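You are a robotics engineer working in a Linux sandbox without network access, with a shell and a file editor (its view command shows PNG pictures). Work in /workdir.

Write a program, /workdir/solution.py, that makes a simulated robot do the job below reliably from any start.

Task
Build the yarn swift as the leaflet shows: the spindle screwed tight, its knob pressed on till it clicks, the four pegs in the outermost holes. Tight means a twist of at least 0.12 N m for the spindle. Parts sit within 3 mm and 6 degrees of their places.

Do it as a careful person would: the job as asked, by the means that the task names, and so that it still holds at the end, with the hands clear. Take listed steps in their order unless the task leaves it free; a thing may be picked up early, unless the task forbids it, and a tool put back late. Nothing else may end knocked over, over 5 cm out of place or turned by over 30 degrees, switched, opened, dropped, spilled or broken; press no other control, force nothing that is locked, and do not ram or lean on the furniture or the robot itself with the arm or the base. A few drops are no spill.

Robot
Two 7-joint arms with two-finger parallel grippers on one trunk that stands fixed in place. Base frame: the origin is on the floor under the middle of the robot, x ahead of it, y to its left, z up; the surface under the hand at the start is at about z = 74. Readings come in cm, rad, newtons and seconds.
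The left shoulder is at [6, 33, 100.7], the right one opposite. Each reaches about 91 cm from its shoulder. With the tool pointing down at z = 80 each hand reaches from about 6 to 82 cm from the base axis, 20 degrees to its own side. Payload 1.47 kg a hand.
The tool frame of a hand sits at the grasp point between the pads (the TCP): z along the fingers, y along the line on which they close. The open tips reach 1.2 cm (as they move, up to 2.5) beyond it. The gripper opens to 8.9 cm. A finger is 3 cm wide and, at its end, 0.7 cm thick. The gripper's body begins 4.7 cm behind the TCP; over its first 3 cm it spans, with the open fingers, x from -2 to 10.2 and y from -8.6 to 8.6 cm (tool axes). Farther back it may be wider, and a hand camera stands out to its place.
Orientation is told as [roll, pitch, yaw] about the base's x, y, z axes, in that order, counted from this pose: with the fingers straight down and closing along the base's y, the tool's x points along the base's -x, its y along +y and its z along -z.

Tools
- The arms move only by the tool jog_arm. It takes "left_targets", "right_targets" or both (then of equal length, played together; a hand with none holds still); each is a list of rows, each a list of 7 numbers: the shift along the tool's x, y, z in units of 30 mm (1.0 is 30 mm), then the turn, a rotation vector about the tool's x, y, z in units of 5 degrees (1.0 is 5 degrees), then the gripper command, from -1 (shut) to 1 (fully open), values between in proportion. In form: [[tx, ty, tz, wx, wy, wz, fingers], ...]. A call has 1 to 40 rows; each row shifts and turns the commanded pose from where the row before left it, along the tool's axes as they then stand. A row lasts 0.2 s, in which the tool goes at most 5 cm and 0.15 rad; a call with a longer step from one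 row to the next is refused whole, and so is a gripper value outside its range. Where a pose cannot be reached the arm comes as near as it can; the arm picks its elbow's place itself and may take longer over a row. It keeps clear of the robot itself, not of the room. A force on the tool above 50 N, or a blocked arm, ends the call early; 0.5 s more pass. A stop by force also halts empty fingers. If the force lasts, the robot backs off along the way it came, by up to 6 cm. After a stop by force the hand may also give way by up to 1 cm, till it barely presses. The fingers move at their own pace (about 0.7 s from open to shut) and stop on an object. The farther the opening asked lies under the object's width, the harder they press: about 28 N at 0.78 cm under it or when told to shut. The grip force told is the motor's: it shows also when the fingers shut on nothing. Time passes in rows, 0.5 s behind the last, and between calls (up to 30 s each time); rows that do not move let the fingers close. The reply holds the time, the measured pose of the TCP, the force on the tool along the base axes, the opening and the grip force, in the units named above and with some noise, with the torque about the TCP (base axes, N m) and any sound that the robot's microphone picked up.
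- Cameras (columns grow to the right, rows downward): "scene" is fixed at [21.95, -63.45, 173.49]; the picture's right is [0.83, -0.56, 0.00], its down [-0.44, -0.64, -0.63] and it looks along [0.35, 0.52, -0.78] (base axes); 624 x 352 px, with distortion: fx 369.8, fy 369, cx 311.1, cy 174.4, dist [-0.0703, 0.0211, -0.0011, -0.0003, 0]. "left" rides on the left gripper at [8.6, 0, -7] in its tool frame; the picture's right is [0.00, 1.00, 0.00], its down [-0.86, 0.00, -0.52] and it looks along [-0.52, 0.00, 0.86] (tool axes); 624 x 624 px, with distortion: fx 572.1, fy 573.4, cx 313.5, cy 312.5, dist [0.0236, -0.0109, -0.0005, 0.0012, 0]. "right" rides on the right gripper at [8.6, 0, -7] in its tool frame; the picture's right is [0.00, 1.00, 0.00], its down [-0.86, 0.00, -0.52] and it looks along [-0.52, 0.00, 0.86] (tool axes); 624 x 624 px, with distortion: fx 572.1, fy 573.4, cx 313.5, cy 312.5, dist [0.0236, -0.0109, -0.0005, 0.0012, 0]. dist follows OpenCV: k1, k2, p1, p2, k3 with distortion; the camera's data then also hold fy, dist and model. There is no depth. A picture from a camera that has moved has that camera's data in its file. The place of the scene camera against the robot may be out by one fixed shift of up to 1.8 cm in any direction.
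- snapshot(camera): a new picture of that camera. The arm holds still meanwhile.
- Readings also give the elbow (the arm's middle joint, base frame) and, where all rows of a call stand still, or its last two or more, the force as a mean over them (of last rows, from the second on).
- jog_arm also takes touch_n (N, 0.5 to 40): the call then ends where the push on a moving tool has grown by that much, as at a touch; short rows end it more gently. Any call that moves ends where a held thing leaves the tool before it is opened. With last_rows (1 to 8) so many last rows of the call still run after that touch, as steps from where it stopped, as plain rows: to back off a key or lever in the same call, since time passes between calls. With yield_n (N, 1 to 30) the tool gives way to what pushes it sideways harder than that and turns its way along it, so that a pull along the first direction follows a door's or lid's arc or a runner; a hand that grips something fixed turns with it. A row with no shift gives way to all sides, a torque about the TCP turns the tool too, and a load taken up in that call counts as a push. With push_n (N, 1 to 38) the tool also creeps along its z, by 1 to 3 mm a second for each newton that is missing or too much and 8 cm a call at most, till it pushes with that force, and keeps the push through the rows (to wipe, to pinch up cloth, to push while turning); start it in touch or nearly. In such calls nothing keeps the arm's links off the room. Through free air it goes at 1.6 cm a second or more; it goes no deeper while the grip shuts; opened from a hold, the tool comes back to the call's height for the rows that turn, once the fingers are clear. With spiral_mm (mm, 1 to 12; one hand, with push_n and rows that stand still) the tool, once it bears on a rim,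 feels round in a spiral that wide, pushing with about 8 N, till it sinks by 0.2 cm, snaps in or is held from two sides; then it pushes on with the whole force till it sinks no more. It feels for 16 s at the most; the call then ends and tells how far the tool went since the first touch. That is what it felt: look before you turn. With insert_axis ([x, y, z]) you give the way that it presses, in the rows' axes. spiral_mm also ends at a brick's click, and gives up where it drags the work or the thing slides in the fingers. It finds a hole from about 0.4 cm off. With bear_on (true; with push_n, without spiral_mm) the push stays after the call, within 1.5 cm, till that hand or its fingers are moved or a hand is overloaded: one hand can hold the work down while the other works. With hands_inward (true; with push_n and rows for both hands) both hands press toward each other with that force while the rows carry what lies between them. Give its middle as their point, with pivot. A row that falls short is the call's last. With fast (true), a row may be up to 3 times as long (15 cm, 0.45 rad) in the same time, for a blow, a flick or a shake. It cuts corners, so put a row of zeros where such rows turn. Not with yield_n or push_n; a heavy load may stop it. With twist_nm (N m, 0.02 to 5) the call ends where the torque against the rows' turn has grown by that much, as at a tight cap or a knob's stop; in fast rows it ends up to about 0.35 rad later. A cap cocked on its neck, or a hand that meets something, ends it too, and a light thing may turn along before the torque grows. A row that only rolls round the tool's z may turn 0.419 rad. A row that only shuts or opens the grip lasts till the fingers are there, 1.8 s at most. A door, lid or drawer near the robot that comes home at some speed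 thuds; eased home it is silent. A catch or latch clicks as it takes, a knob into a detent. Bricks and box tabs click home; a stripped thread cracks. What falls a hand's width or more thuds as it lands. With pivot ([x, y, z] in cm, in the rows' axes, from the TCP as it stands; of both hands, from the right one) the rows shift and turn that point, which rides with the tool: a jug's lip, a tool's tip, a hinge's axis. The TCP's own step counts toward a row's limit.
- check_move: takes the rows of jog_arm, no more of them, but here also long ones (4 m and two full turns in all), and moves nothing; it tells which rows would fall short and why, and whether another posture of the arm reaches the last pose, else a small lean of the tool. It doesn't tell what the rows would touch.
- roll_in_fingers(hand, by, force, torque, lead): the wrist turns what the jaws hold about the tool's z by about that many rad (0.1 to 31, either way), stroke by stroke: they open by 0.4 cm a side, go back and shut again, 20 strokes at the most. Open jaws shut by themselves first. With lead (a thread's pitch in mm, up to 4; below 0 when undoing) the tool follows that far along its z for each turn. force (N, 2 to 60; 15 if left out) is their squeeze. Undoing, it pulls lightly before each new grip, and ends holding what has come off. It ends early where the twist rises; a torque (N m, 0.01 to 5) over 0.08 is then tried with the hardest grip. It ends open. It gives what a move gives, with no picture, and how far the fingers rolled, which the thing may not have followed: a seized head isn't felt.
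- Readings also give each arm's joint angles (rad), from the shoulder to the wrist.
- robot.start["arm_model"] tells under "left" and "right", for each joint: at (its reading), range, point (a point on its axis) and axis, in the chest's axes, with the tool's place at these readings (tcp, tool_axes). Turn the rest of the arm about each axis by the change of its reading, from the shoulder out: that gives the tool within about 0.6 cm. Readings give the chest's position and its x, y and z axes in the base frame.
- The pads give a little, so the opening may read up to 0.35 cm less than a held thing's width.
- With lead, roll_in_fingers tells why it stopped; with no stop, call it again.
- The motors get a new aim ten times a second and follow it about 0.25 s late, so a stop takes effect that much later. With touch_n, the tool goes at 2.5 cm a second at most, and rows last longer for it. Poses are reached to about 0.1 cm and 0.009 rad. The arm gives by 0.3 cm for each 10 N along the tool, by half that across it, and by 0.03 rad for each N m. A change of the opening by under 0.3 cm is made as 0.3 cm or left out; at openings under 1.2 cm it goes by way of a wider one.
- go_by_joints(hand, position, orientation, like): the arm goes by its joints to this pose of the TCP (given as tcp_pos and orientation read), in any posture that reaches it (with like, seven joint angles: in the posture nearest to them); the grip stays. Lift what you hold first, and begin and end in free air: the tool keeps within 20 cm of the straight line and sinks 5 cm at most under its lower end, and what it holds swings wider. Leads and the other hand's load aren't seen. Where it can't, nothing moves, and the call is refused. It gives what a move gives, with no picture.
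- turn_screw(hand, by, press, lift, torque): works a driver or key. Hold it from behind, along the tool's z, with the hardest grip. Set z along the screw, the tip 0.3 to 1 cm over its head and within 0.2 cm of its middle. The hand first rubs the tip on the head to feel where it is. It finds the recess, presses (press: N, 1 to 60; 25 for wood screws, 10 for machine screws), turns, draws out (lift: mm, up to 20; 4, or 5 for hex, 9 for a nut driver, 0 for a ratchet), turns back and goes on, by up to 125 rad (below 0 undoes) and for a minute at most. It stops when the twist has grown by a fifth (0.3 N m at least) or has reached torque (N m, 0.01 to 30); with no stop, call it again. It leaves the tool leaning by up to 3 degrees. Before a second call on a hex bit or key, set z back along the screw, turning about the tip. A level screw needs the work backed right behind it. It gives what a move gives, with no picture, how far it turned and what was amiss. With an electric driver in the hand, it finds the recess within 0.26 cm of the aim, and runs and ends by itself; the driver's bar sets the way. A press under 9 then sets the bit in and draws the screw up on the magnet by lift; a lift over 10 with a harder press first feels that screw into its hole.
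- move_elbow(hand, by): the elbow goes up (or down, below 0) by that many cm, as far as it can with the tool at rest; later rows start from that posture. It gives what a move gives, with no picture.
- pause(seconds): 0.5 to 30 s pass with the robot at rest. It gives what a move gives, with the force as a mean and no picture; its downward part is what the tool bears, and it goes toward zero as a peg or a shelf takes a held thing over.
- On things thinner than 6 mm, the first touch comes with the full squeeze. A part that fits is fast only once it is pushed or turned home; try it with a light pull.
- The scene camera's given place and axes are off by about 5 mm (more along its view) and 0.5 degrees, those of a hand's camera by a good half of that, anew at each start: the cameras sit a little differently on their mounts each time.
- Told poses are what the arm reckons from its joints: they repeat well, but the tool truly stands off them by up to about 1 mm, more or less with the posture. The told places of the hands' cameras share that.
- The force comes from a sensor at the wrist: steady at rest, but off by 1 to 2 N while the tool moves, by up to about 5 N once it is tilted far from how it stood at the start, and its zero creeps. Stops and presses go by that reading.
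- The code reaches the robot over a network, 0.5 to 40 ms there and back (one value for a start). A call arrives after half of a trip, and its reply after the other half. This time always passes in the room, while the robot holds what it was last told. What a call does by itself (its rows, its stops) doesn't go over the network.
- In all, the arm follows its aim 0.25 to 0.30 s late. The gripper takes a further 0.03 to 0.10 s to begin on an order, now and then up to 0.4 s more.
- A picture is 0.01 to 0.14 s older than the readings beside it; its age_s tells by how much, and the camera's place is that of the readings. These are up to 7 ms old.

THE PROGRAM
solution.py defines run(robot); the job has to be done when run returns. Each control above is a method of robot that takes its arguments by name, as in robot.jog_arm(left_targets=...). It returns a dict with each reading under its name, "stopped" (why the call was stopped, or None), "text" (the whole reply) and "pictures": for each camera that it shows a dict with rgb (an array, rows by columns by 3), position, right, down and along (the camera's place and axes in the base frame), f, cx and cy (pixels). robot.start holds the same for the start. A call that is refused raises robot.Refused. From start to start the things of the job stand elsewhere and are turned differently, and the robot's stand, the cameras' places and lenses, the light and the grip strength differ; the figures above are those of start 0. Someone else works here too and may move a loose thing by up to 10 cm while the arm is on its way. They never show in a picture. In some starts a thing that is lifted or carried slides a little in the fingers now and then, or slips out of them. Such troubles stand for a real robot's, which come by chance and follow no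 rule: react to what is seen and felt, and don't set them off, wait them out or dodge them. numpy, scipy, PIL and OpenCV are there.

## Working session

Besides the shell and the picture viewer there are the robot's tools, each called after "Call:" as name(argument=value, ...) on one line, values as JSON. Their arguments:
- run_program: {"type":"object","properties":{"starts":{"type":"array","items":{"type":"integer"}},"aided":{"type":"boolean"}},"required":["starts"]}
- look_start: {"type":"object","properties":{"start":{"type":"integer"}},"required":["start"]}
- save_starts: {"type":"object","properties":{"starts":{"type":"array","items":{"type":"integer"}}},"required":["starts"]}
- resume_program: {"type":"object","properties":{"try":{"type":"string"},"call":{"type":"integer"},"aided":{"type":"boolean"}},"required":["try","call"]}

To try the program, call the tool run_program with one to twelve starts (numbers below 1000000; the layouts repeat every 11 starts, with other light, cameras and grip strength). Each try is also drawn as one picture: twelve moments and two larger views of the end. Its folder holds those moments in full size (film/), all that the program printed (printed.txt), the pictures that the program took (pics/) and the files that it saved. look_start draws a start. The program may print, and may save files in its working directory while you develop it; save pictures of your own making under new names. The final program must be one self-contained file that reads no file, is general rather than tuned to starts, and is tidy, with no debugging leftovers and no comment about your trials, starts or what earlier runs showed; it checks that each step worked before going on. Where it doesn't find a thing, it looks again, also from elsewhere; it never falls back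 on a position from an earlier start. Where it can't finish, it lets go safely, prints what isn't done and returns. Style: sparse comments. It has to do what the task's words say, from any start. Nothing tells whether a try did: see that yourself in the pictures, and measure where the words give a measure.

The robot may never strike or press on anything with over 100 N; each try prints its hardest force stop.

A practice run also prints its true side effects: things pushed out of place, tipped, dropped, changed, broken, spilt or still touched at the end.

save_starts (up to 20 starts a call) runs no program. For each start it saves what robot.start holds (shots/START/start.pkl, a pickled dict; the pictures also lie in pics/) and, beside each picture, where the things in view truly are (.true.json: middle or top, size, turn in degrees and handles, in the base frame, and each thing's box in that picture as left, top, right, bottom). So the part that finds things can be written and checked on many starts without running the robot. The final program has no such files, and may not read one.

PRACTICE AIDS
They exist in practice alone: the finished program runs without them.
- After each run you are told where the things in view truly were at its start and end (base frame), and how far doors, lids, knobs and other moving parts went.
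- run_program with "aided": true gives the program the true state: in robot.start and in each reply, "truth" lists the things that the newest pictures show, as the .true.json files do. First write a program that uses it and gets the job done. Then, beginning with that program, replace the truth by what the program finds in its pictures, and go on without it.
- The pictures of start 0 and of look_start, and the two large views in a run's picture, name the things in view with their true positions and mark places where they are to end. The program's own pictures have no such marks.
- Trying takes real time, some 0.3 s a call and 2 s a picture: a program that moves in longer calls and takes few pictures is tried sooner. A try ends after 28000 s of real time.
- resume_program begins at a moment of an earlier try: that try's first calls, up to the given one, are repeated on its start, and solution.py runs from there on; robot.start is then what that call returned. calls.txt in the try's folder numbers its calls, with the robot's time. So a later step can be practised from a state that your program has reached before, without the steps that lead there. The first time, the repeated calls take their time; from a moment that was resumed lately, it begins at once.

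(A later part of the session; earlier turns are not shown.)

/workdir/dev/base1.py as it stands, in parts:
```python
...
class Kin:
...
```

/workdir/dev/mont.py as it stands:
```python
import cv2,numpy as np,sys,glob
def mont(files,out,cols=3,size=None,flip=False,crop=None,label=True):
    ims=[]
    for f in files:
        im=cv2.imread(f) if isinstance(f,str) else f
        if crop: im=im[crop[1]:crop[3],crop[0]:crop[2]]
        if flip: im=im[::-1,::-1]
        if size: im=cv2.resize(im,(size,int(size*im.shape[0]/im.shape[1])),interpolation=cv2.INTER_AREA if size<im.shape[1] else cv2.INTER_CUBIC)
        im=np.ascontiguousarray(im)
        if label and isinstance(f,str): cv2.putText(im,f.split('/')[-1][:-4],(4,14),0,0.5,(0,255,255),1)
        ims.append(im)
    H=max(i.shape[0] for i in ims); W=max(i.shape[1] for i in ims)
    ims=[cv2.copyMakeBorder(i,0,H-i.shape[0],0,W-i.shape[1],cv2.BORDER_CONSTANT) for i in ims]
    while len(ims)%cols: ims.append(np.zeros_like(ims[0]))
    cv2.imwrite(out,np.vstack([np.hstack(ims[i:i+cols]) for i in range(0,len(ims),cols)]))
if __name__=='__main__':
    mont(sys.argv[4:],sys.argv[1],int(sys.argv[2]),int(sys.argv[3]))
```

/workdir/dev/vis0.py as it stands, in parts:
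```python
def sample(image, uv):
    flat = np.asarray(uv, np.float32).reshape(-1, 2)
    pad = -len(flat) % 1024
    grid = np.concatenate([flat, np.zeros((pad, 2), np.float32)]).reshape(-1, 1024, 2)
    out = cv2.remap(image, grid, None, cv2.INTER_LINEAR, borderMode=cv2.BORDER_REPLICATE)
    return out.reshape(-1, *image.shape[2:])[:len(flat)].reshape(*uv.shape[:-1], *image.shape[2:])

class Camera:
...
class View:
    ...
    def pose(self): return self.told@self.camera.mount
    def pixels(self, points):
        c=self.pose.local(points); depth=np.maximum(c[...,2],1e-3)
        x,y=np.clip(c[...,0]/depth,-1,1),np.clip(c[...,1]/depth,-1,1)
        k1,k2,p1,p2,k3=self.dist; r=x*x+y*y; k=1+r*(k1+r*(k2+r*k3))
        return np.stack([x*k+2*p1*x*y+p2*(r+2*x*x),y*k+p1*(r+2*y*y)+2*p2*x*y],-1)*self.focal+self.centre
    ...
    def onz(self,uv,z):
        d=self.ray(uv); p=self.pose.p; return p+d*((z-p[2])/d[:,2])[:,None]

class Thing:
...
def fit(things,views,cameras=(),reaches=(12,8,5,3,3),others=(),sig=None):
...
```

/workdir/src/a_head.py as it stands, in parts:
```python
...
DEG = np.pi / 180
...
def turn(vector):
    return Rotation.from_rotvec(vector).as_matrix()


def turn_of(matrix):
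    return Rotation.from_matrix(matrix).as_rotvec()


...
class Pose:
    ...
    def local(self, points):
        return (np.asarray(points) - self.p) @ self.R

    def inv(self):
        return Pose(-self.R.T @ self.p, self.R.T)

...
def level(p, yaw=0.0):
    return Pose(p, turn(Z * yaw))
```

Call:
run_program(starts=[1,12,10], aided=true)

```text
start 1: the program ran to its end; ended at 153 s after 166 calls; force stops 0; side effects: none; picture: runs/007_start1/film.png
truly, at the start (base frame, cm): cross foot middle [62.5, 25.0, 76.1], turned -90.0 degrees; glide washer middle [75.1, -9.1, 75.3], turned -67.0 degrees; blue swift arm middle [52.5, 19.5, 75.8], turned -90.0 degrees; white swift arm middle [52.5, -25.5, 75.8], turned -90.0 degrees; hub disc middle [69.8, -34.3, 75.3], turned -147.0 degrees; skein peg middle [70.6, -21.2, 79.7], turned 99.0 degrees; skein peg middle [64.0, -25.3, 76.1], turned -1.0 degrees; skein peg middle [68.0, -26.3, 79.7], turned -89.0 degrees; skein peg middle [68.9, -42.8, 79.7], turned -48.0 degrees; crank pin middle [70.7, 33.8, 78.0], turned -105.0 degrees; crank grip middle [67.2, 28.8, 76.7], turned 107.0 degrees; spindle middle [71.4, 6.6, 76.1], turned -176.0 degrees; spindle knob middle [81.1, -36.8, 76.1], turned -1.0 degrees; swift foot middle [65.0, -3.0, 76.1], turned -90.0 degrees; swift work board middle [65.0, -3.0, 75.4], turned -90.0 degrees
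truly, at the end (base frame, cm): cross foot middle [62.5, 25.0, 76.1], turned -90.0 degrees; blue swift arm middle [52.5, 19.5, 75.8], turned -90.0 degrees; white swift arm middle [52.5, -25.5, 75.8], turned -90.0 degrees; hub disc middle [69.8, -34.3, 75.3], turned -147.0 degrees; skein peg middle [70.6, -21.2, 79.7], turned 99.0 degrees; skein peg middle [64.0, -25.3, 76.1], turned -1.0 degrees; skein peg middle [68.0, -26.3, 79.7], turned -89.0 degrees; skein peg middle [68.9, -42.8, 79.7], turned -48.0 degrees; crank pin middle [70.7, 33.8, 78.0], turned -105.0 degrees; crank grip middle [67.2, 28.8, 76.7], turned 107.0 degrees; spindle knob middle [81.1, -36.8, 76.1], turned -1.0 degrees
t [ 40. -35. 105.] err [-0.03 -0.03 -0.08] rot [-0.11  0.   -0.01] F [0.2, 0.1, 0.0] w 1.08 
go right [ 40. -35. 105.] err [-0.03 -0.03 -0.08] rot [-0.11  0.   -0.01] F [0.0, 0.0, 0.2] w 0.0 
go right [ 40. -35. 105.] err [-0.03 -0.03 -0.08] rot [-0.11  0.   -0.01] F [0.1, -0.1, 0.2] w 8.88 
go left [ 45.  35. 100.] err [0.03 0.07 0.01] rot [-0.39  0.1   0.02] F [-0.2, 0.4, 0.2] w 8.88 
go left [47.4  16.56 92.96] err [0.   0.02 0.04] rot [-0.31  0.08 -0.09] F [0.2, 0.3, 0.0] w 8.88 
go left [53.4  20.02 90.03] err [0.02 0.07 0.01] rot [-0.18 -0.11 -0.24] F [0.2, 0.5, -0.1] w 8.88 
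go left [52.5  13.61 92.96] err [-0.02  0.07  0.07] rot [-0.29 -0.    0.18] F [0.3, 0.1, 0.3] w 8.88 
go left [52.5  21.76 89.89] err [0.02 0.06 0.04] rot [-0.1  -0.16 -0.2 ] F [-0.3, 0.1, 0.6] w 8.88 
go left [54.52 17.48 93.73] err [-0.01  0.13  0.12] rot [-0.14 -0.3  -0.05] F [0.0, 0.3, 0.5] w 8.88 
go left [58.39 19.5  92.96] err [0.01 0.06 0.04] rot [-0.23  0.11 -0.09] F [0.2, 0.3, 0.3] w 8.88 
go left [51.46 19.5  90.03] err [0.08 0.11 0.02] rot [-0.22  0.   -0.17] F [0.2, 0.2, 0.3] w 8.88 
go left [48.8  19.5  87.57] err [0.1  0.06 0.02] rot [-0.15 -0.28  0.  ] F [0.2, 0.1, 0.1] w 8.88 
go left [54.52 21.52 93.73] err [0.05 0.04 0.07] rot [-0.26 -0.14  0.25] F [0.0, 0.0, 0.3] w 8.88 
go left [52.5  25.39 92.96] err [ 0.03  0.11 -0.01] rot [ 0.11 -0.23 -0.01] F [-0.1, 0.1, 0.0] w 8.88 
go left [ 52.5   21.56 105.73] err [-0.04  0.09 -0.02] rot [-0.   -0.11 -0.05] F [-0.1, 0.2, 0.6] w 8.88 
go left [ 61.49  19.5  109.58] err [-0.    0.05  0.01] rot [-0.06 -0.03 -0.1 ] F [-0.1, 0.4, 0.5] w 8.88 
go left [ 52.5    4.81 107.51] err [-0.04  0.09  0.02] rot [-0.   -0.4  -0.22] F [0.1, 0.0, 0.6] w 8.88 
go left [ 40.  35. 105.] err [ 0.01  0.11 -0.12] rot [-0.23 -0.4  -0.04] F [0.2, 0.4, 0.3] w 8.88 
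go left [ 40.  35. 105.] err [ 0.    0.09 -0.12] rot [-0.11 -0.29  0.01] F [0.1, 0.5, 0.4] w 8.88 
go left [ 40.  35. 105.] err [ 0.    0.09 -0.12] rot [-0.11 -0.29  0.01] F [0.0, 0.4, 0.3] w 6.67 
go left [ 40.  35. 105.] err [ 0.    0.09 -0.12] rot [-0.11 -0.29  0.01] F [0.0, 0.6, 0.4] w 4.49 
go left [ 40.  35. 105.] err [ 0.    0.09 -0.12] rot [-0.11 -0.29  0.01] F [0.1, 0.5, 0.5] w 2.21 
go left [ 40.  35. 105.] err [ 0.    0.09 -0.12] rot [-0.11 -0.29  0.01] F [0.1, 0.6, 0.4] w 1.08 
go left [ 40.  35. 105.] err [ 0.    0.09 -0.12] rot [-0.11 -0.29  0.01] F [0.1, 0.5, 0.5] w 0.0 
go left [ 40.  35. 105.] err [ 0.    0.09 -0.12] rot [-0.11 -0.29  0.01] F [0.1, 0.5, 0.6] w 8.88

start 12: the program ran to its end; ended at 148 s after 166 calls; force stops 0; side effects: none; picture: runs/007_start12/film.png
truly, at the start (base frame, cm): cross foot middle [62.5, 25.0, 76.1], turned -90.0 degrees; glide washer middle [75.1, -9.1, 75.3], turned -67.0 degrees; blue swift arm middle [52.5, 19.5, 75.8], turned -90.0 degrees; white swift arm middle [52.5, -25.5, 75.8], turned -90.0 degrees; hub disc middle [69.8, -34.3, 75.3], turned -147.0 degrees; skein peg middle [70.6, -21.2, 79.7], turned 99.0 degrees; skein peg middle [64.0, -25.3, 76.1], turned -1.0 degrees; skein peg middle [68.0, -26.3, 79.7], turned -89.0 degrees; skein peg middle [68.9, -42.8, 79.7], turned -48.0 degrees; crank pin middle [70.7, 33.8, 78.0], turned -105.0 degrees; crank grip middle [67.2, 28.8, 76.7], turned 107.0 degrees; spindle middle [71.4, 6.6, 76.1], turned -176.0 degrees; spindle knob middle [81.1, -36.8, 76.1], turned -1.0 degrees; swift foot middle [65.0, -3.0, 76.1], turned -90.0 degrees; swift work board middle [65.0, -3.0, 75.4], turned -90.0 degrees
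truly, at the end (base frame, cm): cross foot middle [62.5, 25.0, 76.1], turned -90.0 degrees; glide washer middle [75.1, -9.1, 75.3], turned -67.0 degrees; blue swift arm middle [52.5, 19.5, 75.8], turned -90.0 degrees; white swift arm middle [52.5, -25.5, 75.8], turned -90.0 degrees; hub disc middle [69.8, -34.3, 75.3], turned -147.0 degrees; skein peg middle [70.6, -21.2, 79.7], turned 99.0 degrees; skein peg middle [64.0, -25.3, 76.1], turned -1.0 degrees; skein peg middle [68.0, -26.3, 79.7], turned -89.0 degrees; skein peg middle [68.9, -42.8, 79.7], turned -48.0 degrees; crank pin middle [70.7, 33.8, 78.0], turned -105.0 degrees; crank grip middle [67.2, 28.8, 76.7], turned 107.0 degrees; spindle middle [71.4, 6.6, 76.1], turned -176.0 degrees; spindle knob middle [81.1, -36.8, 76.1], turned -1.0 degrees
12 -0.09 -0.05] rot [ 0.29 -0.11  0.1 ] F [0.3, 0.6, 0.0] w 1.09 
go right [ 40. -35. 105.] err [-0.12 -0.08 -0.05] rot [ 0.29 -0.11  0.1 ] F [0.4, 0.6, 0.0] w 0.0 
go right [ 40. -35. 105.] err [-0.12 -0.08 -0.05] rot [ 0.29 -0.11  0.1 ] F [0.4, 0.8, 0.2] w 8.88 
go left [ 45.  35. 100.] err [-0.01 -0.03  0.  ] rot [-0.04 -0.16 -0.21] F [0.0, -0.2, 0.3] w 8.88 
go left [47.4  16.56 92.96] err [ 0.01 -0.04 -0.05] rot [0.04 0.16 0.02] F [0.4, 0.3, 0.4] w 8.88 
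go left [53.4  20.02 90.03] err [ 0.03 -0.12  0.06] rot [-0.25  0.12 -0.32] F [0.3, -0.5, 0.8] w 8.88 
go left [52.5  13.61 92.96] err [ 0.01 -0.02  0.04] rot [0.   0.   0.13] F [0.2, 0.0, 0.3] w 8.88 
go left [52.5  21.76 89.89] err [-0.02 -0.1   0.02] rot [-0.1  -0.21 -0.18] F [0.2, -0.6, 0.1] w 8.88 
go left [54.52 17.48 93.73] err [ 0.01  0.05 -0.08] rot [ 0.1  -0.06  0.47] F [0.6, -0.1, 0.1] w 8.88 
go left [58.39 19.5  92.96] err [-0.02  0.03 -0.02] rot [ 0.   -0.11  0.26] F [0.0, -0.1, 0.3] w 8.88 
go left [51.46 19.5  90.03] err [ 0.    0.   -0.01] rot [-0.27 -0.28 -0.08] F [0.0, 0.1, 0.0] w 8.88 
go left [48.8  19.5  87.57] err [ 0.    0.02 -0.02] rot [ 0.1  -0.28 -0.15] F [0.2, 0.1, -0.2] w 8.88 
go left [54.52 21.52 93.73] err [-0.05  0.02 -0.06] rot [-0.06  0.06  0.01] F [-0.1, 0.1, 0.1] w 8.88 
go left [52.5  25.39 92.96] err [-0.03  0.04 -0.02] rot [-0.23 -0.17 -0.01] F [0.2, -0.2, 0.3] w 8.88 
go left [ 52.5   21.56 105.73] err [-0.02  0.08 -0.05] rot [-0.12 -0.11 -0.05] F [0.2, 0.5, 0.0] w 8.88 
go left [ 61.49  19.5  109.58] err [ 0.01  0.01 -0.03] rot [ 0.11 -0.2  -0.19] F [0.0, 0.1, -0.1] w 8.88 
go left [ 52.5    4.81 107.51] err [-0.08  0.02 -0.05] rot [-0.   -0.17 -0.22] F [0.0, 0.0, 0.2] w 8.88 
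go left [ 40.  35. 105.] err [-0.1  -0.08 -0.09] rot [-0.17 -0.29 -0.22] F [0.2, -0.2, 0.1] w 8.88 
go left [ 40.  35. 105.] err [-0.08  0.01 -0.13] rot [-0.11 -0.17 -0.1 ] F [0.2, 0.0, 0.1] w 8.88 
go left [ 40.  35. 105.] err [-0.08  0.01 -0.13] rot [-0.11 -0.17 -0.1 ] F [0.1, -0.1, 0.2] w 6.67 
go left [ 40.  35. 105.] err [-0.08  0.01 -0.13] rot [-0.11 -0.17 -0.1 ] F [0.1, -0.2, 0.3] w 4.39 
go left [ 40.  35. 105.] err [-0.08  0.01 -0.13] rot [-0.11 -0.17 -0.1 ] F [0.2, -0.2, 0.3] w 2.21 
go left [ 40.  35. 105.] err [-0.08  0.01 -0.13] rot [-0.11 -0.17 -0.1 ] F [0.2, -0.2, 0.2] w 1.09 
go left [ 40.  35. 105.] err [-0.08  0.01 -0.13] rot [-0.11 -0.17 -0.1 ] F [-0.1, -0.1, 0.2] w 0.0 
go left [ 40.  35. 105.] err [-0.08  0.01 -0.13] rot [-0.11 -0.17 -0.1 ] F [0.1, 0.0, 0.1] w 8.88

start 10: the program ran to its end; ended at 150 s after 166 calls; force stops 0; side effects: none; picture: runs/007_start10/film.png
truly, at the start (base frame, cm): cross foot middle [62.5, 35.0, 76.1], turned -90.0 degrees; glide washer middle [78.4, -2.6, 75.3], turned 71.0 degrees; blue swift arm middle [52.5, 29.5, 75.8], turned -90.0 degrees; white swift arm middle [52.5, -15.5, 75.8], turned -90.0 degrees; hub disc middle [65.4, -24.2, 75.3], turned 10.0 degrees; skein peg middle [69.8, -1.7, 79.7], turned -79.0 degrees; skein peg middle [71.7, -33.0, 79.7], turned -27.0 degrees; skein peg middle [70.3, -25.6, 79.7], turned -78.0 degrees; skein peg middle [64.1, -15.8, 79.7], turned -99.0 degrees; crank pin middle [72.1, 36.8, 78.0], turned -159.0 degrees; crank grip middle [70.0, 44.6, 76.7], turned 57.0 degrees; spindle middle [77.4, 22.4, 76.2], turned 140.0 degrees; spindle knob middle [68.2, -18.3, 76.1], turned 86.0 degrees; swift foot middle [65.0, 7.0, 76.1], turned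 -90.0 degrees; swift work board middle [65.0, 7.0, 75.4], turned -90.0 degrees
truly, at the end (base frame, cm): cross foot middle [62.5, 35.0, 76.1], turned -90.0 degrees; glide washer middle [78.4, -2.6, 75.3], turned 71.0 degrees; blue swift arm middle [52.5, 29.5, 75.8], turned -90.0 degrees; white swift arm middle [52.5, -15.5, 75.8], turned -90.0 degrees; hub disc middle [65.4, -24.2, 75.3], turned 10.0 degrees; skein peg middle [69.8, -1.7, 79.7], turned -79.0 degrees; skein peg middle [71.7, -33.0, 79.7], turned -27.0 degrees; skein peg middle [70.3, -25.6, 79.7], turned -78.0 degrees; skein peg middle [64.1, -15.8, 79.7], turned -99.0 degrees; crank pin middle [72.1, 36.8, 78.0], turned -159.0 degrees; crank grip middle [70.0, 44.6, 76.7], turned 57.0 degrees; spindle middle [77.4, 22.4, 76.2], turned 140.0 degrees; spindle knob middle [68.2, -18.3, 76.1], turned 86.0 degrees
0.06 -0.11] rot [0.06 0.11 0.1 ] F [0.1, 0.1, 0.1] w 1.08 
go right [ 40. -35. 105.] err [-0.06 -0.06 -0.11] rot [-0.    0.11  0.1 ] F [0.0, -0.2, -0.2] w 0.0 
go right [ 40. -35. 105.] err [-0.06 -0.06 -0.11] rot [0.06 0.11 0.1 ] F [0.2, 0.0, 0.0] w 8.88 
go left [ 45.  35. 100.] err [-0.05  0.11 -0.01] rot [-0.27  0.24  0.02] F [0.1, 0.0, 0.3] w 8.88 
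go left [47.4  16.56 92.96] err [-0.01  0.02  0.02] rot [ 0.04  0.16 -0.03] F [0.2, -0.1, 0.5] w 8.88 
go left [53.4  20.02 90.03] err [ 0.02 -0.01 -0.08] rot [ 0.   -0.    0.02] F [-0.3, 0.0, 0.1] w 8.88 
go left [52.5  13.61 92.96] err [-0.02  0.01 -0.04] rot [-0.11 -0.29 -0.1 ] F [0.1, 0.1, 0.2] w 8.88 
go left [52.5  21.76 89.89] err [-0.02  0.02 -0.12] rot [-0.21 -0.1   0.06] F [-0.2, -0.5, 0.0] w 8.88 
go left [54.52 17.48 93.73] err [-0.03  0.1   0.02] rot [ 0.02  0.1  -0.02] F [-0.2, 0.0, 0.4] w 8.88 
go left [58.39 19.5  92.96] err [-0.05  0.08 -0.02] rot [ 0.   -0.17  0.21] F [0.1, 0.0, 0.3] w 8.88 
go left [51.46 19.5  90.03] err [ 0.   -0.02  0.04] rot [-0.16 -0.4   0.32] F [-0.3, 0.0, 0.3] w 8.88 
go left [48.8  19.5  87.57] err [-0.02  0.07 -0.01] rot [-0.25  0.   -0.06] F [0.0, 0.2, 0.6] w 8.88 
go left [54.52 21.52 93.73] err [0.   0.06 0.02] rot [-0.3   0.14 -0.01] F [0.3, 0.0, 0.3] w 8.88 
go left [52.5  25.39 92.96] err [-0.08  0.11  0.04] rot [ 0.11 -0.06  0.33] F [0.0, -0.2, 0.3] w 8.88 
go left [ 52.5   21.56 105.73] err [-0.05  0.15 -0.05] rot [-0.12 -0.11  0.24] F [-0.1, -0.3, -0.2] w 8.88 
go left [ 61.49  19.5  109.58] err [-0.05  0.09 -0.01] rot [ 0.11 -0.08 -0.07] F [-0.3, -0.2, 0.2] w 8.88 
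go left [ 52.5    4.81 107.51] err [-0.06  0.05 -0.05] rot [-0.11 -0.11 -0.22] F [0.2, -0.4, 0.2] w 8.88 
go left [ 40.  35. 105.] err [-0.05 -0.03 -0.05] rot [-0.17 -0.11  0.01] F [0.1, -0.1, 0.5] w 8.88 
go left [ 40.  35. 105.] err [-0.06 -0.02 -0.05] rot [-0.17 -0.11  0.01] F [0.0, -0.2, 0.3] w 8.88 
go left [ 40.  35. 105.] err [ 0.04 -0.01 -0.07] rot [-0.17 -0.11  0.01] F [-0.1, -0.2, 0.4] w 6.68 
go left [ 40.  35. 105.] err [-0.06 -0.01 -0.08] rot [-0.17 -0.11  0.01] F [-0.1, -0.1, 0.3] w 4.4 
go left [ 40.  35. 105.] err [-0.06 -0.01 -0.08] rot [-0.17 -0.11  0.01] F [0.0, -0.2, 0.3] w 2.2 
go left [ 40.  35. 105.] err [-0.06 -0.01 -0.08] rot [-0.17 -0.11  0.01] F [0.0, -0.1, 0.4] w 1.08 
go left [ 40.  35. 105.] err [-0.06 -0.01 -0.08] rot [-0.17 -0.11  0.01] F [0.2, -0.2, 0.3] w 0.0 
go left [ 40.  35. 105.] err [-0.06 -0.01 -0.08] rot [-0.17 -0.11  0.01] F [0.0, -0.1, 0.3] w 8.88
```

```bash
cd /workdir; for s in 1 12 10; do cp runs/007_start$s/log.pkl data/c$s.pkl; grep -v '^go' runs/007_start$s/printed.txt; done; cat > dev/m3.py <<'E'
import pickle,sys; sys.path.insert(0,'dev')
for f in ('src/a_head.py','src/b_shapes.py','dev/vis0.py'): exec(open(f).read())
np.set_printoptions(precision=2,suppress=True,linewidth=170)
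out={}
for s,y0 in ((1,-3),(12,-3),(10,7)):
  log=pickle.load(open(f'data/c{s}.pkl','rb'))
  T=[Thing('foot',level([65,y0,74.9],-90*DEG)),Thing('cross foot',level([62.5,28+y0,74.9],-90*DEG)),Thing('blue arm',level([52.5,22.5+y0,74.9],-90*DEG)),Thing('white arm',level([52.5,-22.5+y0,74.9],-90*DEG))]
  sig=np.tile([1e-4]*6,4)
  for k,l in enumerate(log):
    if not l['tag'].endswith(' b'): continue
    best=None
    for dx,dy in itertools.product((-.4,0,.4),repeat=2):
        c=Camera(); c.mount=Pose([dx,dy,-.5 if (s,l['hand'])==(1,'right') else 0]); v=View(l['pic'],c,Pose(*l['pose']),l['w'])
        res=fit(T,[v],[c],reaches=(12,8,5,3,3),sig=sig)
        sc=sum((x[4]*(np.abs(x[3])<.8)).sum() for x in res)
        if best is None or sc>best[0]: best=(sc,v,c)
    sc,v,c=best; pt=v.onz([312,312],76.5)[0]
    a=log[k-1]; ca=Camera(); ca.mount=c.mount; va=View(a['pic'],ca,Pose(*a['pose']),a['w']); fit(T,[va],[ca],reaches=(5,3,3),sig=sig)
    f=lambda c,v:c.mount(v.pose.local(pt))-v.pose.local(pt)
    out.setdefault((s,l['hand']),[]).append((l['q'],v.told.p,v.told.R,v.pose.p,v.pose.R,pt))
    if s!=10: print(s,l['hand'][0],'mount',c.mount.p,turn_of(c.mount.R)/DEG,'at target',f(c,v),'a-b',f(ca,va)-f(c,v),'q',l['q'].round(1))
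pickle.dump(out,open('data/perview.pkl','wb'))
E
time python3 dev/m3.py
```

```text
joints right [ 52.5  -19.61  92.96] err [ 0.05 -0.02  0.02] rot [-0.11  0.23 -0.3 ] None
1 l mount [ 0.03 -0.09 -0.19] [0.21 0.11 0.28] at target [ 0.08 -0.19 -0.19] a-b [ 0.    0.03 -0.03] q [ 0.6 -0.  -0.2  2.2 -0.   1.  -2.2]
1 l mount [ 0.01 -0.18 -0.05] [0.01 0.06 0.15] at target [ 0.04 -0.18 -0.05] a-b [-0.02  0.01  0.  ] q [ 0.4  0.4 -0.3  1.8  0.3  1.3 -2.6]
1 l mount [-0.11 -0.28 -0.01] [-0.2   0.19  0.14] at target [-0.02 -0.18 -0.01] a-b [-0.    0.01  0.  ] q [ 0.7  0.2 -0.3  2.   0.1  1.  -1.2]
1 l mount [-0.12 -0.2  -0.01] [-0.12  0.13  0.13] at target [-0.06 -0.15 -0.01] a-b [ 0.01 -0.08 -0.01] q [ 0.5  0.1 -0.4  2.2  0.6  0.9 -1.9]
1 l mount [-0.08 -0.24  0.01] [-0.13  0.01  0.05] at target [-0.08 -0.18  0.01] a-b [-0.01 -0.    0.01] q [ 0.6  0.1 -0.3  2.1  0.1  0.8 -0.6]
1 l mount [-0.11 -0.35  0.  ] [-0.28  0.05  0.1 ] at target [-0.08 -0.22  0.  ] a-b [-0.  0.  0.] q [ 0.7  0.3 -0.5  1.8  0.2  1.1  0.1]
1 l mount [-0.09 -0.28  0.01] [-0.15 -0.03  0.12] at target [-0.1  -0.22  0.01] a-b [ 0.01  0.   -0.  ] q [ 0.8 -0.1 -0.5  2.4 -0.3  0.4  0.6]
1 l mount [-0.09 -0.33  0.03] [-0.28  0.03  0.14] at target [-0.08 -0.22  0.03] a-b [ 0.02  0.01 -0.04] q [ 0.6 -0.1 -0.4  2.6 -1.   0.2  1.2]
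1 l mount [-0.07 -0.31 -0.02] [-0.13 -0.02  0.12] at target [-0.08 -0.24 -0.02] a-b [ 0.01  0.01 -0.01] q [ 0.7  0.1 -0.4  2.1 -0.2  0.9  1.2]
1 l mount [-0.06 -0.3  -0.08] [-0.07  0.04  0.06] at target [-0.04 -0.26 -0.08] a-b [ 0.01  0.02 -0.  ] q [ 0.6  0.  -0.5  2.1  0.   1.   1.7]
1 l mount [-0.02 -0.24 -0.04] [-0.09  0.06  0.09] at target [ 0.02 -0.18 -0.04] a-b [ 0.   -0.01  0.01] q [ 0.7  0.1 -0.3  1.7 -0.3  1.5  2. ]
1 l mount [-0.15 -0.25 -0.03] [-0.12  0.14  0.13] at target [-0.04 -0.16 -0.03] a-b [0.   0.   0.02] q [ 0.6  0.2 -0.4  1.5  0.   1.3  0.2]
1 l mount [-0.13 -0.25 -0.04] [-0.2   0.15  0.1 ] at target [-0.01 -0.1  -0.04] a-b [0.   0.02 0.01] q [ 0.7  0.2 -0.1  1.5  0.   1.5 -1. ]
1 r mount [ 0.31  0.1  -0.92] [-0.16  0.44 -0.49] at target [ 0.52  0.18 -0.92] a-b [-0.02  0.   -0.03] q [-1.5 -1.3  1.2  2.2  1.1  1.7  3.1]
1 r mount [ 0.32  0.14 -0.96] [-0.12  0.13 -0.58] at target [ 0.37  0.19 -0.96] a-b [-0.    0.01 -0.05] q [-2.1 -1.1  1.5  1.7  1.1  1.9  3. ]
1 r mount [-0.02  0.13 -0.98] [ 0.18  0.4  -0.47] at target [ 0.18  0.04 -0.98] a-b [-0.  0. -0.] q [-1.6 -0.8  1.5  2.   0.8  1.3 -1.9]
1 r mount [ 0.15  0.05 -0.98] [ 0.12  0.21 -0.5 ] at target [ 0.24 -0.   -0.98] a-b [ 0.    0.01 -0.02] q [-1.9 -0.5  1.7  2.1  1.   1.3 -2.3]
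1 r mount [-0.1   0.05 -1.04] [ 0.2   0.17 -0.64] at target [-0.02 -0.05 -1.04] a-b [ 0.02  0.02 -0.  ] q [-1.6 -0.8  1.4  2.1  1.   1.3 -1.3]
1 r mount [-0.2   0.26 -0.98] [ 0.18  0.03 -0.73] at target [-0.18  0.17 -0.98] a-b [ 0.02  0.02 -0.02] q [-1.9 -1.   1.5  1.8  1.   1.5 -0.5]
1 r mount [-0.39  0.08 -0.91] [ 0.12 -0.02 -0.79] at target [-0.4   0.04 -0.91] a-b [ 0.01 -0.   -0.01] q [-1.4 -1.1  1.4  2.4  1.3  1.1 -0.7]
1 r mount [-0.44 -0.05 -0.84] [-0.04 -0.15 -0.76] at target [-0.5  -0.03 -0.84] a-b [ 0.02 -0.02  0.01] q [-1.2 -1.2  1.4  2.6  1.6  0.9 -0.8]
1 r mount [-0.28  0.26 -0.86] [-0.21  0.04 -0.76] at target [-0.26  0.36 -0.86] a-b [-0.01  0.02 -0.02] q [-1.6 -1.1  1.4  2.1  1.   1.4  0.2]
1 r mount [-0.2   0.43 -0.81] [-0.32  0.23 -0.74] at target [-0.08  0.59 -0.81] a-b [-0.01 -0.01  0.  ] q [-1.8 -1.1  1.3  2.   1.1  1.6  0.8]
1 r mount [ 0.15  0.41 -0.83] [-0.23 -0.12 -0.65] at target [ 0.07  0.57 -0.83] a-b [-0.02 -0.03 -0.04] q [-1.7 -1.2  1.1  1.7  0.8  1.7  1. ]
1 r mount [-0.13  0.34 -0.94] [ 0.19  0.18 -0.55] at target [ 0.01  0.19 -0.94] a-b [ 0.01  0.   -0.03] q [-1.9 -0.7  1.5  1.5  0.8  1.5 -0.3]
1 r mount [-0.07  0.35 -0.87] [ 0.2   0.32 -0.34] at target [ 0.19  0.19 -0.87] a-b [ 0.02  0.05 -0.09] q [-1.6 -0.5  1.7  1.6  0.5  1.5 -1.5]
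12 l mount [ 0.11 -0.18 -0.44] [ 0.19 -0.08  0.08] at target [ 0.07 -0.28 -0.44] a-b [ 0.03 -0.   -0.1 ] q [ 0.6 -0.  -0.2  2.2 -0.   1.  -2.2]
12 l mount [ 0.14 -0.2  -0.42] [ 0.22 -0.12  0.  ] at target [ 0.09 -0.29 -0.42] a-b [-0.06 -0.02 -0.05] q [ 0.4  0.4 -0.3  1.8  0.3  1.3 -2.6]
12 l mount [-0.05 -0.34 -0.36] [-0.03  0.01  0.07] at target [-0.05 -0.32 -0.36] a-b [0.   0.03 0.  ] q [ 0.7  0.2 -0.3  2.   0.1  1.  -1.2]
12 l mount [ 0.02 -0.31 -0.35] [-0.   -0.13 -0.01] at target [-0.03 -0.3  -0.35] a-b [ 0.02 -0.07 -0.04] q [ 0.5  0.1 -0.4  2.2  0.6  0.9 -1.9]
12 l mount [-0.01 -0.39 -0.35] [-0.05 -0.13 -0.07] at target [-0.08 -0.36 -0.35] a-b [-0.01  0.01  0.  ] q [ 0.6  0.1 -0.3  2.1  0.1  0.8 -0.6]
12 l mount [ 0.03 -0.47 -0.38] [-0.14 -0.24 -0.03] at target [-0.08 -0.4  -0.38] a-b [ 0.   -0.01 -0.01] q [ 0.7  0.3 -0.5  1.8  0.2  1.1  0.1]
12 l mount [-0.02 -0.41 -0.4 ] [ 0.03 -0.19 -0.05] at target [-0.1  -0.43 -0.4 ] a-b [ 0.04 -0.02 -0.03] q [ 0.8 -0.1 -0.5  2.5 -0.3  0.4  0.6]
12 l mount [ 0.01 -0.49 -0.33] [-0.12 -0.2  -0.04] at target [-0.07 -0.44 -0.33] a-b [ 0.02 -0.07 -0.06] q [ 0.6 -0.1 -0.4  2.6 -1.   0.2  1.2]
12 l mount [ 0.11 -0.45 -0.39] [ 0.   -0.23 -0.01] at target [-0.01 -0.45 -0.39] a-b [-0.01  0.01  0.  ] q [ 0.7  0.1 -0.4  2.1 -0.2  0.9  1.2]
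12 l mount [ 0.11 -0.41 -0.37] [-0.01 -0.19 -0.05] at target [ 0.02 -0.4  -0.38] a-b [ 0.02  0.   -0.02] q [ 0.6  0.  -0.5  2.1  0.   1.   1.7]
12 l mount [ 0.09 -0.36 -0.36] [ 0.06 -0.14 -0.06] at target [-0.01 -0.4  -0.36] a-b [ 0.02  0.   -0.03] q [ 0.7  0.1 -0.3  1.7 -0.3  1.5  2. ]
12 l mount [-0.12 -0.27 -0.37] [ 0.12 -0.03  0.03] at target [-0.14 -0.36 -0.37] a-b [ 0.   -0.01 -0.02] q [ 0.6  0.2 -0.4  1.5  0.   1.3  0.2]
12 l mount [-0.11 -0.29 -0.42] [-0.01  0.02  0.06] at target [-0.1  -0.28 -0.42] a-b [-0.02  0.01 -0.02] q [ 0.7  0.2 -0.1  1.4  0.   1.5 -1. ]
12 r mount [-0.06  0.24 -0.15] [-0.06 -0.09 -0.46] at target [-0.1   0.27 -0.15] a-b [-0.02 -0.    0.01] q [ 1.5 -0.3 -1.2  2.3 -0.3  1.  -2.2]
12 r mount [-0.12  0.17 -0.17] [-0.14  0.05 -0.39] at target [-0.09  0.23 -0.17] a-b [-0.01  0.   -0.01] q [ 2.3 -0.6 -2.   1.8 -0.3  1.3 -2.3]
12 r mount [-0.1   0.12 -0.16] [-0.24  0.14 -0.35] at target [-0.04  0.24 -0.16] a-b [-0. -0. -0.] q [ 2.4 -0.2 -2.   2.  -0.2  1.  -1.2]
12 r mount [-0.05  0.23 -0.17] [-0.01 -0.   -0.45] at target [-0.05  0.23 -0.17] a-b [-0.   -0.01  0.  ] q [ 2.  -0.2 -2.   2.2  0.3  0.9 -1.8]
12 r mount [-0.11  0.2  -0.19] [-0.01  0.13 -0.4 ] at target [-0.05  0.2  -0.19] a-b [0.01 0.   0.  ] q [ 2.1 -0.  -2.   2.2  0.1  0.8 -0.7]
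12 r mount [-0.07  0.19 -0.21] [-0.02  0.03 -0.43] at target [-0.06  0.21 -0.21] a-b [0.   0.02 0.  ] q [ 2.5 -0.3 -2.3  1.9 -0.3  1.1  0.3]
12 r mount [-0.11  0.19 -0.18] [ 0.04  0.1  -0.45] at target [-0.07  0.17 -0.18] a-b [-0.01  0.01 -0.01] q [ 2.4  0.2 -2.2  2.5  0.2  0.4  0. ]
12 r mount [-0.14  0.15 -0.2 ] [-0.03  0.08 -0.46] at target [-0.11  0.16 -0.2 ] a-b [ 0.02 -0.02 -0.01] q [ 2.6  0.2 -2.2  2.8  0.4  0.  -0.1]
12 r mount [-0.17  0.22 -0.16] [ 0.01  0.17 -0.46] at target [-0.09  0.21 -0.15] a-b [ 0.01  0.01 -0.  ] q [ 1.6  0.2 -1.5  2.1  0.1  0.9  0.8]
12 r mount [-0.13  0.11 -0.15] [-0.14  0.16 -0.39] at target [-0.05  0.18 -0.15] a-b [-0.   -0.02  0.02] q [ 1.5  0.3 -1.5  2.1  0.4  1.1  1.3]
12 r mount [ 0.1   0.23 -0.12] [-0.01 -0.18 -0.49] at target [-0.03  0.24 -0.12] a-b [0.01 0.01 0.01] q [ 1.7  0.5 -1.7  1.8  0.2  1.4  1.5]
12 r mount [-0.05  0.37 -0.08] [ 0.14 -0.02 -0.46] at target [-0.06  0.26 -0.08] a-b [-0.   -0.01 -0.01] q [ 1.1  0.3 -1.2  1.5  0.3  1.3 -0. ]
12 r mount [-0.21  0.15 -0.13] [-0.12  0.13 -0.35] at target [-0.11  0.24 -0.13] a-b [ 0.   -0.   -0.01] q [ 1.2  0.2 -0.9  1.6  0.1  1.4 -1.2]
real	0m28.158s
user	0m27.907s
sys	0m0.380s
```

```bash
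cd /workdir; cat > dev/m4.py <<'E'
import pickle,sys; sys.path.insert(0,'dev')
for f in ('src/a_head.py','dev/base1.py'): exec(open(f).read())
np.set_printoptions(precision=2,suppress=True,linewidth=170)
out=pickle.load(open('data/perview.pkl','rb'))
for (s,h),rows in out.items():
    st=pickle.load(open(f'shots/{s}/start.pkl','rb')); kin=Kin(st['arm_model'][h],np.array(st['chest position']))
    for use in (0,1,2):
        A=[];b=[]
        for q,tp,tR,p,R,pt in rows:
            _,_,P,Ax=kin.fk(q[None]); P,Ax=P[0],Ax[0]
            w=turn_of(R@tR.T); e=(p-tp)+np.cross(w,pt-p)
            J=np.zeros((6,16))
            J[:3,:3]=tR; J[:3,3:6]=np.cross(tR.T,pt-p).T; J[3:,3:6]=tR*10
            if use==1: J[:3,6:13]=np.cross(Ax,pt-P).T; J[3:,6:13]=Ax.T*10
            if use==2: J[:3,13:]=np.eye(3)
            A.append(J); b.append(np.r_[e,w*10])
        A=np.vstack(A); b=np.concatenate(b); sig=np.r_[[.5]*3,[.01]*3,[.003]*7,[.3]*3]
        x=np.linalg.solve(A.T@A/.03**2+np.diag(1/sig**2),A.T@b/.03**2); r=(b-A@x).reshape(-1,6)
        print(s,h,use,'mount',x[:3],x[3:6]/DEG,'x',x[6:13]/DEG if use==1 else x[13:],'rms',r.std(0).round(3).tolist())
    fk=[kin.fk(q[None])[0][0]-(tp-tR@np.array([0,10.99,-1.55])*0) for q,tp,tR,p,R,pt in rows]
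E
python3 dev/m4.py
```

```text
1 left 0 mount [-0.08 -0.26 -0.03] [-0.14  0.08  0.12] x [0. 0. 0.] rms [0.037, 0.021, 0.048, 0.011, 0.017, 0.008]
1 left 1 mount [-0.06 -0.26 -0.09] [-0.15  0.07  0.17] x [-0.02  0.08 -0.04 -0.01  0.02 -0.   -0.01] rms [0.032, 0.014, 0.05, 0.011, 0.017, 0.008]
1 left 2 mount [-0.07 -0.25 -0.12] [-0.16  0.09  0.12] x [-0.    0.05 -0.09] rms [0.031, 0.013, 0.049, 0.012, 0.019, 0.008]
1 right 0 mount [-0.13  0.08 -0.92] [-0.2   0.26 -0.61] x [0. 0. 0.] rms [0.083, 0.141, 0.052, 0.026, 0.027, 0.017]
1 right 1 mount [-0.01  0.07 -0.6 ] [-0.1   0.17 -0.36] x [ 0.21  0.18 -0.34 -0.26  0.03  0.25 -0.03] rms [0.016, 0.024, 0.023, 0.016, 0.021, 0.009]
1 right 2 mount [-0.09  0.13 -0.66] [-0.11  0.3  -0.61] x [0.14 0.3  0.25] rms [0.05, 0.114, 0.049, 0.025, 0.023, 0.017]
12 left 0 mount [ 0.04 -0.37 -0.38] [-0.02 -0.15 -0.  ] x [0. 0. 0.] rms [0.029, 0.028, 0.044, 0.011, 0.018, 0.005]
12 left 1 mount [ 0.08 -0.37 -0.38] [-0.02 -0.17  0.06] x [-0.05  0.07 -0.03 -0.08  0.01  0.05 -0.01] rms [0.019, 0.023, 0.044, 0.01, 0.017, 0.005]
12 left 2 mount [ 0.07 -0.39 -0.36] [-0.03 -0.15 -0.01] x [0.03 0.07 0.02] rms [0.022, 0.025, 0.043, 0.012, 0.019, 0.005]
12 right 0 mount [-0.09  0.18 -0.16] [-0.08  0.04 -0.42] x [0. 0. 0.] rms [0.033, 0.021, 0.03, 0.013, 0.018, 0.005]
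12 right 1 mount [-0.08  0.17 -0.12] [-0.07  0.01 -0.39] x [-0.01  0.06  0.03 -0.06 -0.    0.07 -0.02] rms [0.013, 0.015, 0.016, 0.012, 0.019, 0.004]
12 right 2 mount [-0.09  0.16 -0.11] [-0.08  0.04 -0.42] x [ 0.01 -0.01  0.05] rms [0.033, 0.02, 0.029, 0.013, 0.018, 0.005]
10 left 0 mount [-0.01 -0.02  0.25] [ 0.04  0.02 -0.03] x [0. 0. 0.] rms [0.03, 0.02, 0.03, 0.011, 0.023, 0.005]
10 left 1 mount [ 0.03 -0.01  0.22] [ 0.06 -0.03  0.03] x [ 0.01  0.07 -0.07 -0.04  0.06  0.05 -0.01] rms [0.019, 0.021, 0.031, 0.008, 0.024, 0.006]
10 left 2 mount [-0.   -0.03  0.24] [ 0.03  0.02 -0.03] x [-0.02  0.03 -0.01] rms [0.027, 0.02, 0.03, 0.011, 0.023, 0.005]
10 right 0 mount [ 0.01 -0.27  0.06] [ 0.04  0.06 -0.13] x [0. 0. 0.] rms [0.03, 0.037, 0.032, 0.014, 0.016, 0.009]
10 right 1 mount [ 0.03 -0.24  0.03] [ 0.09  0.1  -0.06] x [ 0.1  -0.01 -0.01  0.06  0.04  0.05 -0.01] rms [0.017, 0.021, 0.027, 0.019, 0.015, 0.01]
10 right 2 mount [ 0.05 -0.25 -0.  ] [ 0.05  0.05 -0.13] x [-0.08  0.08 -0.06] rms [0.023, 0.019, 0.032, 0.015, 0.016, 0.009]
```

```bash
cd /workdir
cat > dev/m5.py <<'E'
import pickle,sys; sys.path.insert(0,'dev')
for f in ('src/a_head.py','src/b_shapes.py','dev/vis0.py'): exec(open(f).read())
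from mont import mont
np.set_printoptions(precision=3,suppress=True,linewidth=170)
M={(1,'left'):([-0.06,-0.26,-0.09],[-0.15,0.07,0.17]),(1,'right'):([-0.01,0.07,-0.6],[-0.1,0.17,-0.36]),(12,'left'):([0.08,-0.37,-0.38],[-0.02,-0.17,0.06]),(12,'right'):([-0.08,0.17,-0.12],[-0.07,0.01,-0.39]),(10,'left'):([0.03,-0.01,0.22],[0.06,-0.03,0.03]),(10,'right'):([0.03,-0.24,0.03],[0.09,0.1,-0.06])}
V={}
ms=[]
for (s,h),(p,r) in M.items():
    log=pickle.load(open(f'data/c{s}.pkl','rb')); c=Camera(); c.mount=Pose(p,turn(np.array(r)*DEG))
    V[s,h]=[View(l['pic'],c,Pose(*l['pose']),l['w']) for l in log if l['tag']=='fingers' and l['hand']==h]
    ms+=[(lambda m:np.r_[m.p,m.R[:,2]])(Pose(*l['pose']).inv()@View(l['pic'],c,None,0).told) for l in log if l['hand']==h and l['tag'][-1]!='a']
if __name__=='__main__':
    print(np.mean(ms,0).round(5).tolist(),np.std(ms,0))
    ims=[]
    for key,k,side in (((12,'left'),0,-1),((12,'left'),1,-1),((12,'left'),1,1),((10,'left'),1,-1),((1,'left'),1,1),((12,'right'),1,1)):
        v=V[key][k]; S=100
        xs,zs=np.meshgrid(np.arange(-2.5,2.5,1/S),np.arange(-2,3,1/S))
        P=v.tool(np.stack([xs,0*xs+side*v.width/2,zs],-1)); im=sample(v.rgb,v.pixels(P)); im=np.ascontiguousarray((255*(im[...,::-1]/255.)**.5).astype(np.uint8))
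        for a in np.arange(0,5,.5):
            cv2.line(im,(int(a*S),0),(int(a*S),500),(0,200,0),1); cv2.line(im,(0,int(a*S)),(500,int(a*S)),(0,200,0),1)
            cv2.putText(im,str(a-2.5),(int(a*S),12),0,.4,(0,0,255)); cv2.putText(im,str(a-2),(0,int(a*S)),0,.4,(0,0,255))
        ims.append(im)
    mont(ims,'v/a.png',3)
E
python3 dev/m5.py
```

```text
[8.63843, 0.00807, -6.99697, -0.51716, -0.00011, 0.85589] [0.042 0.049 0.017 0.001 0.001 0.001]
```

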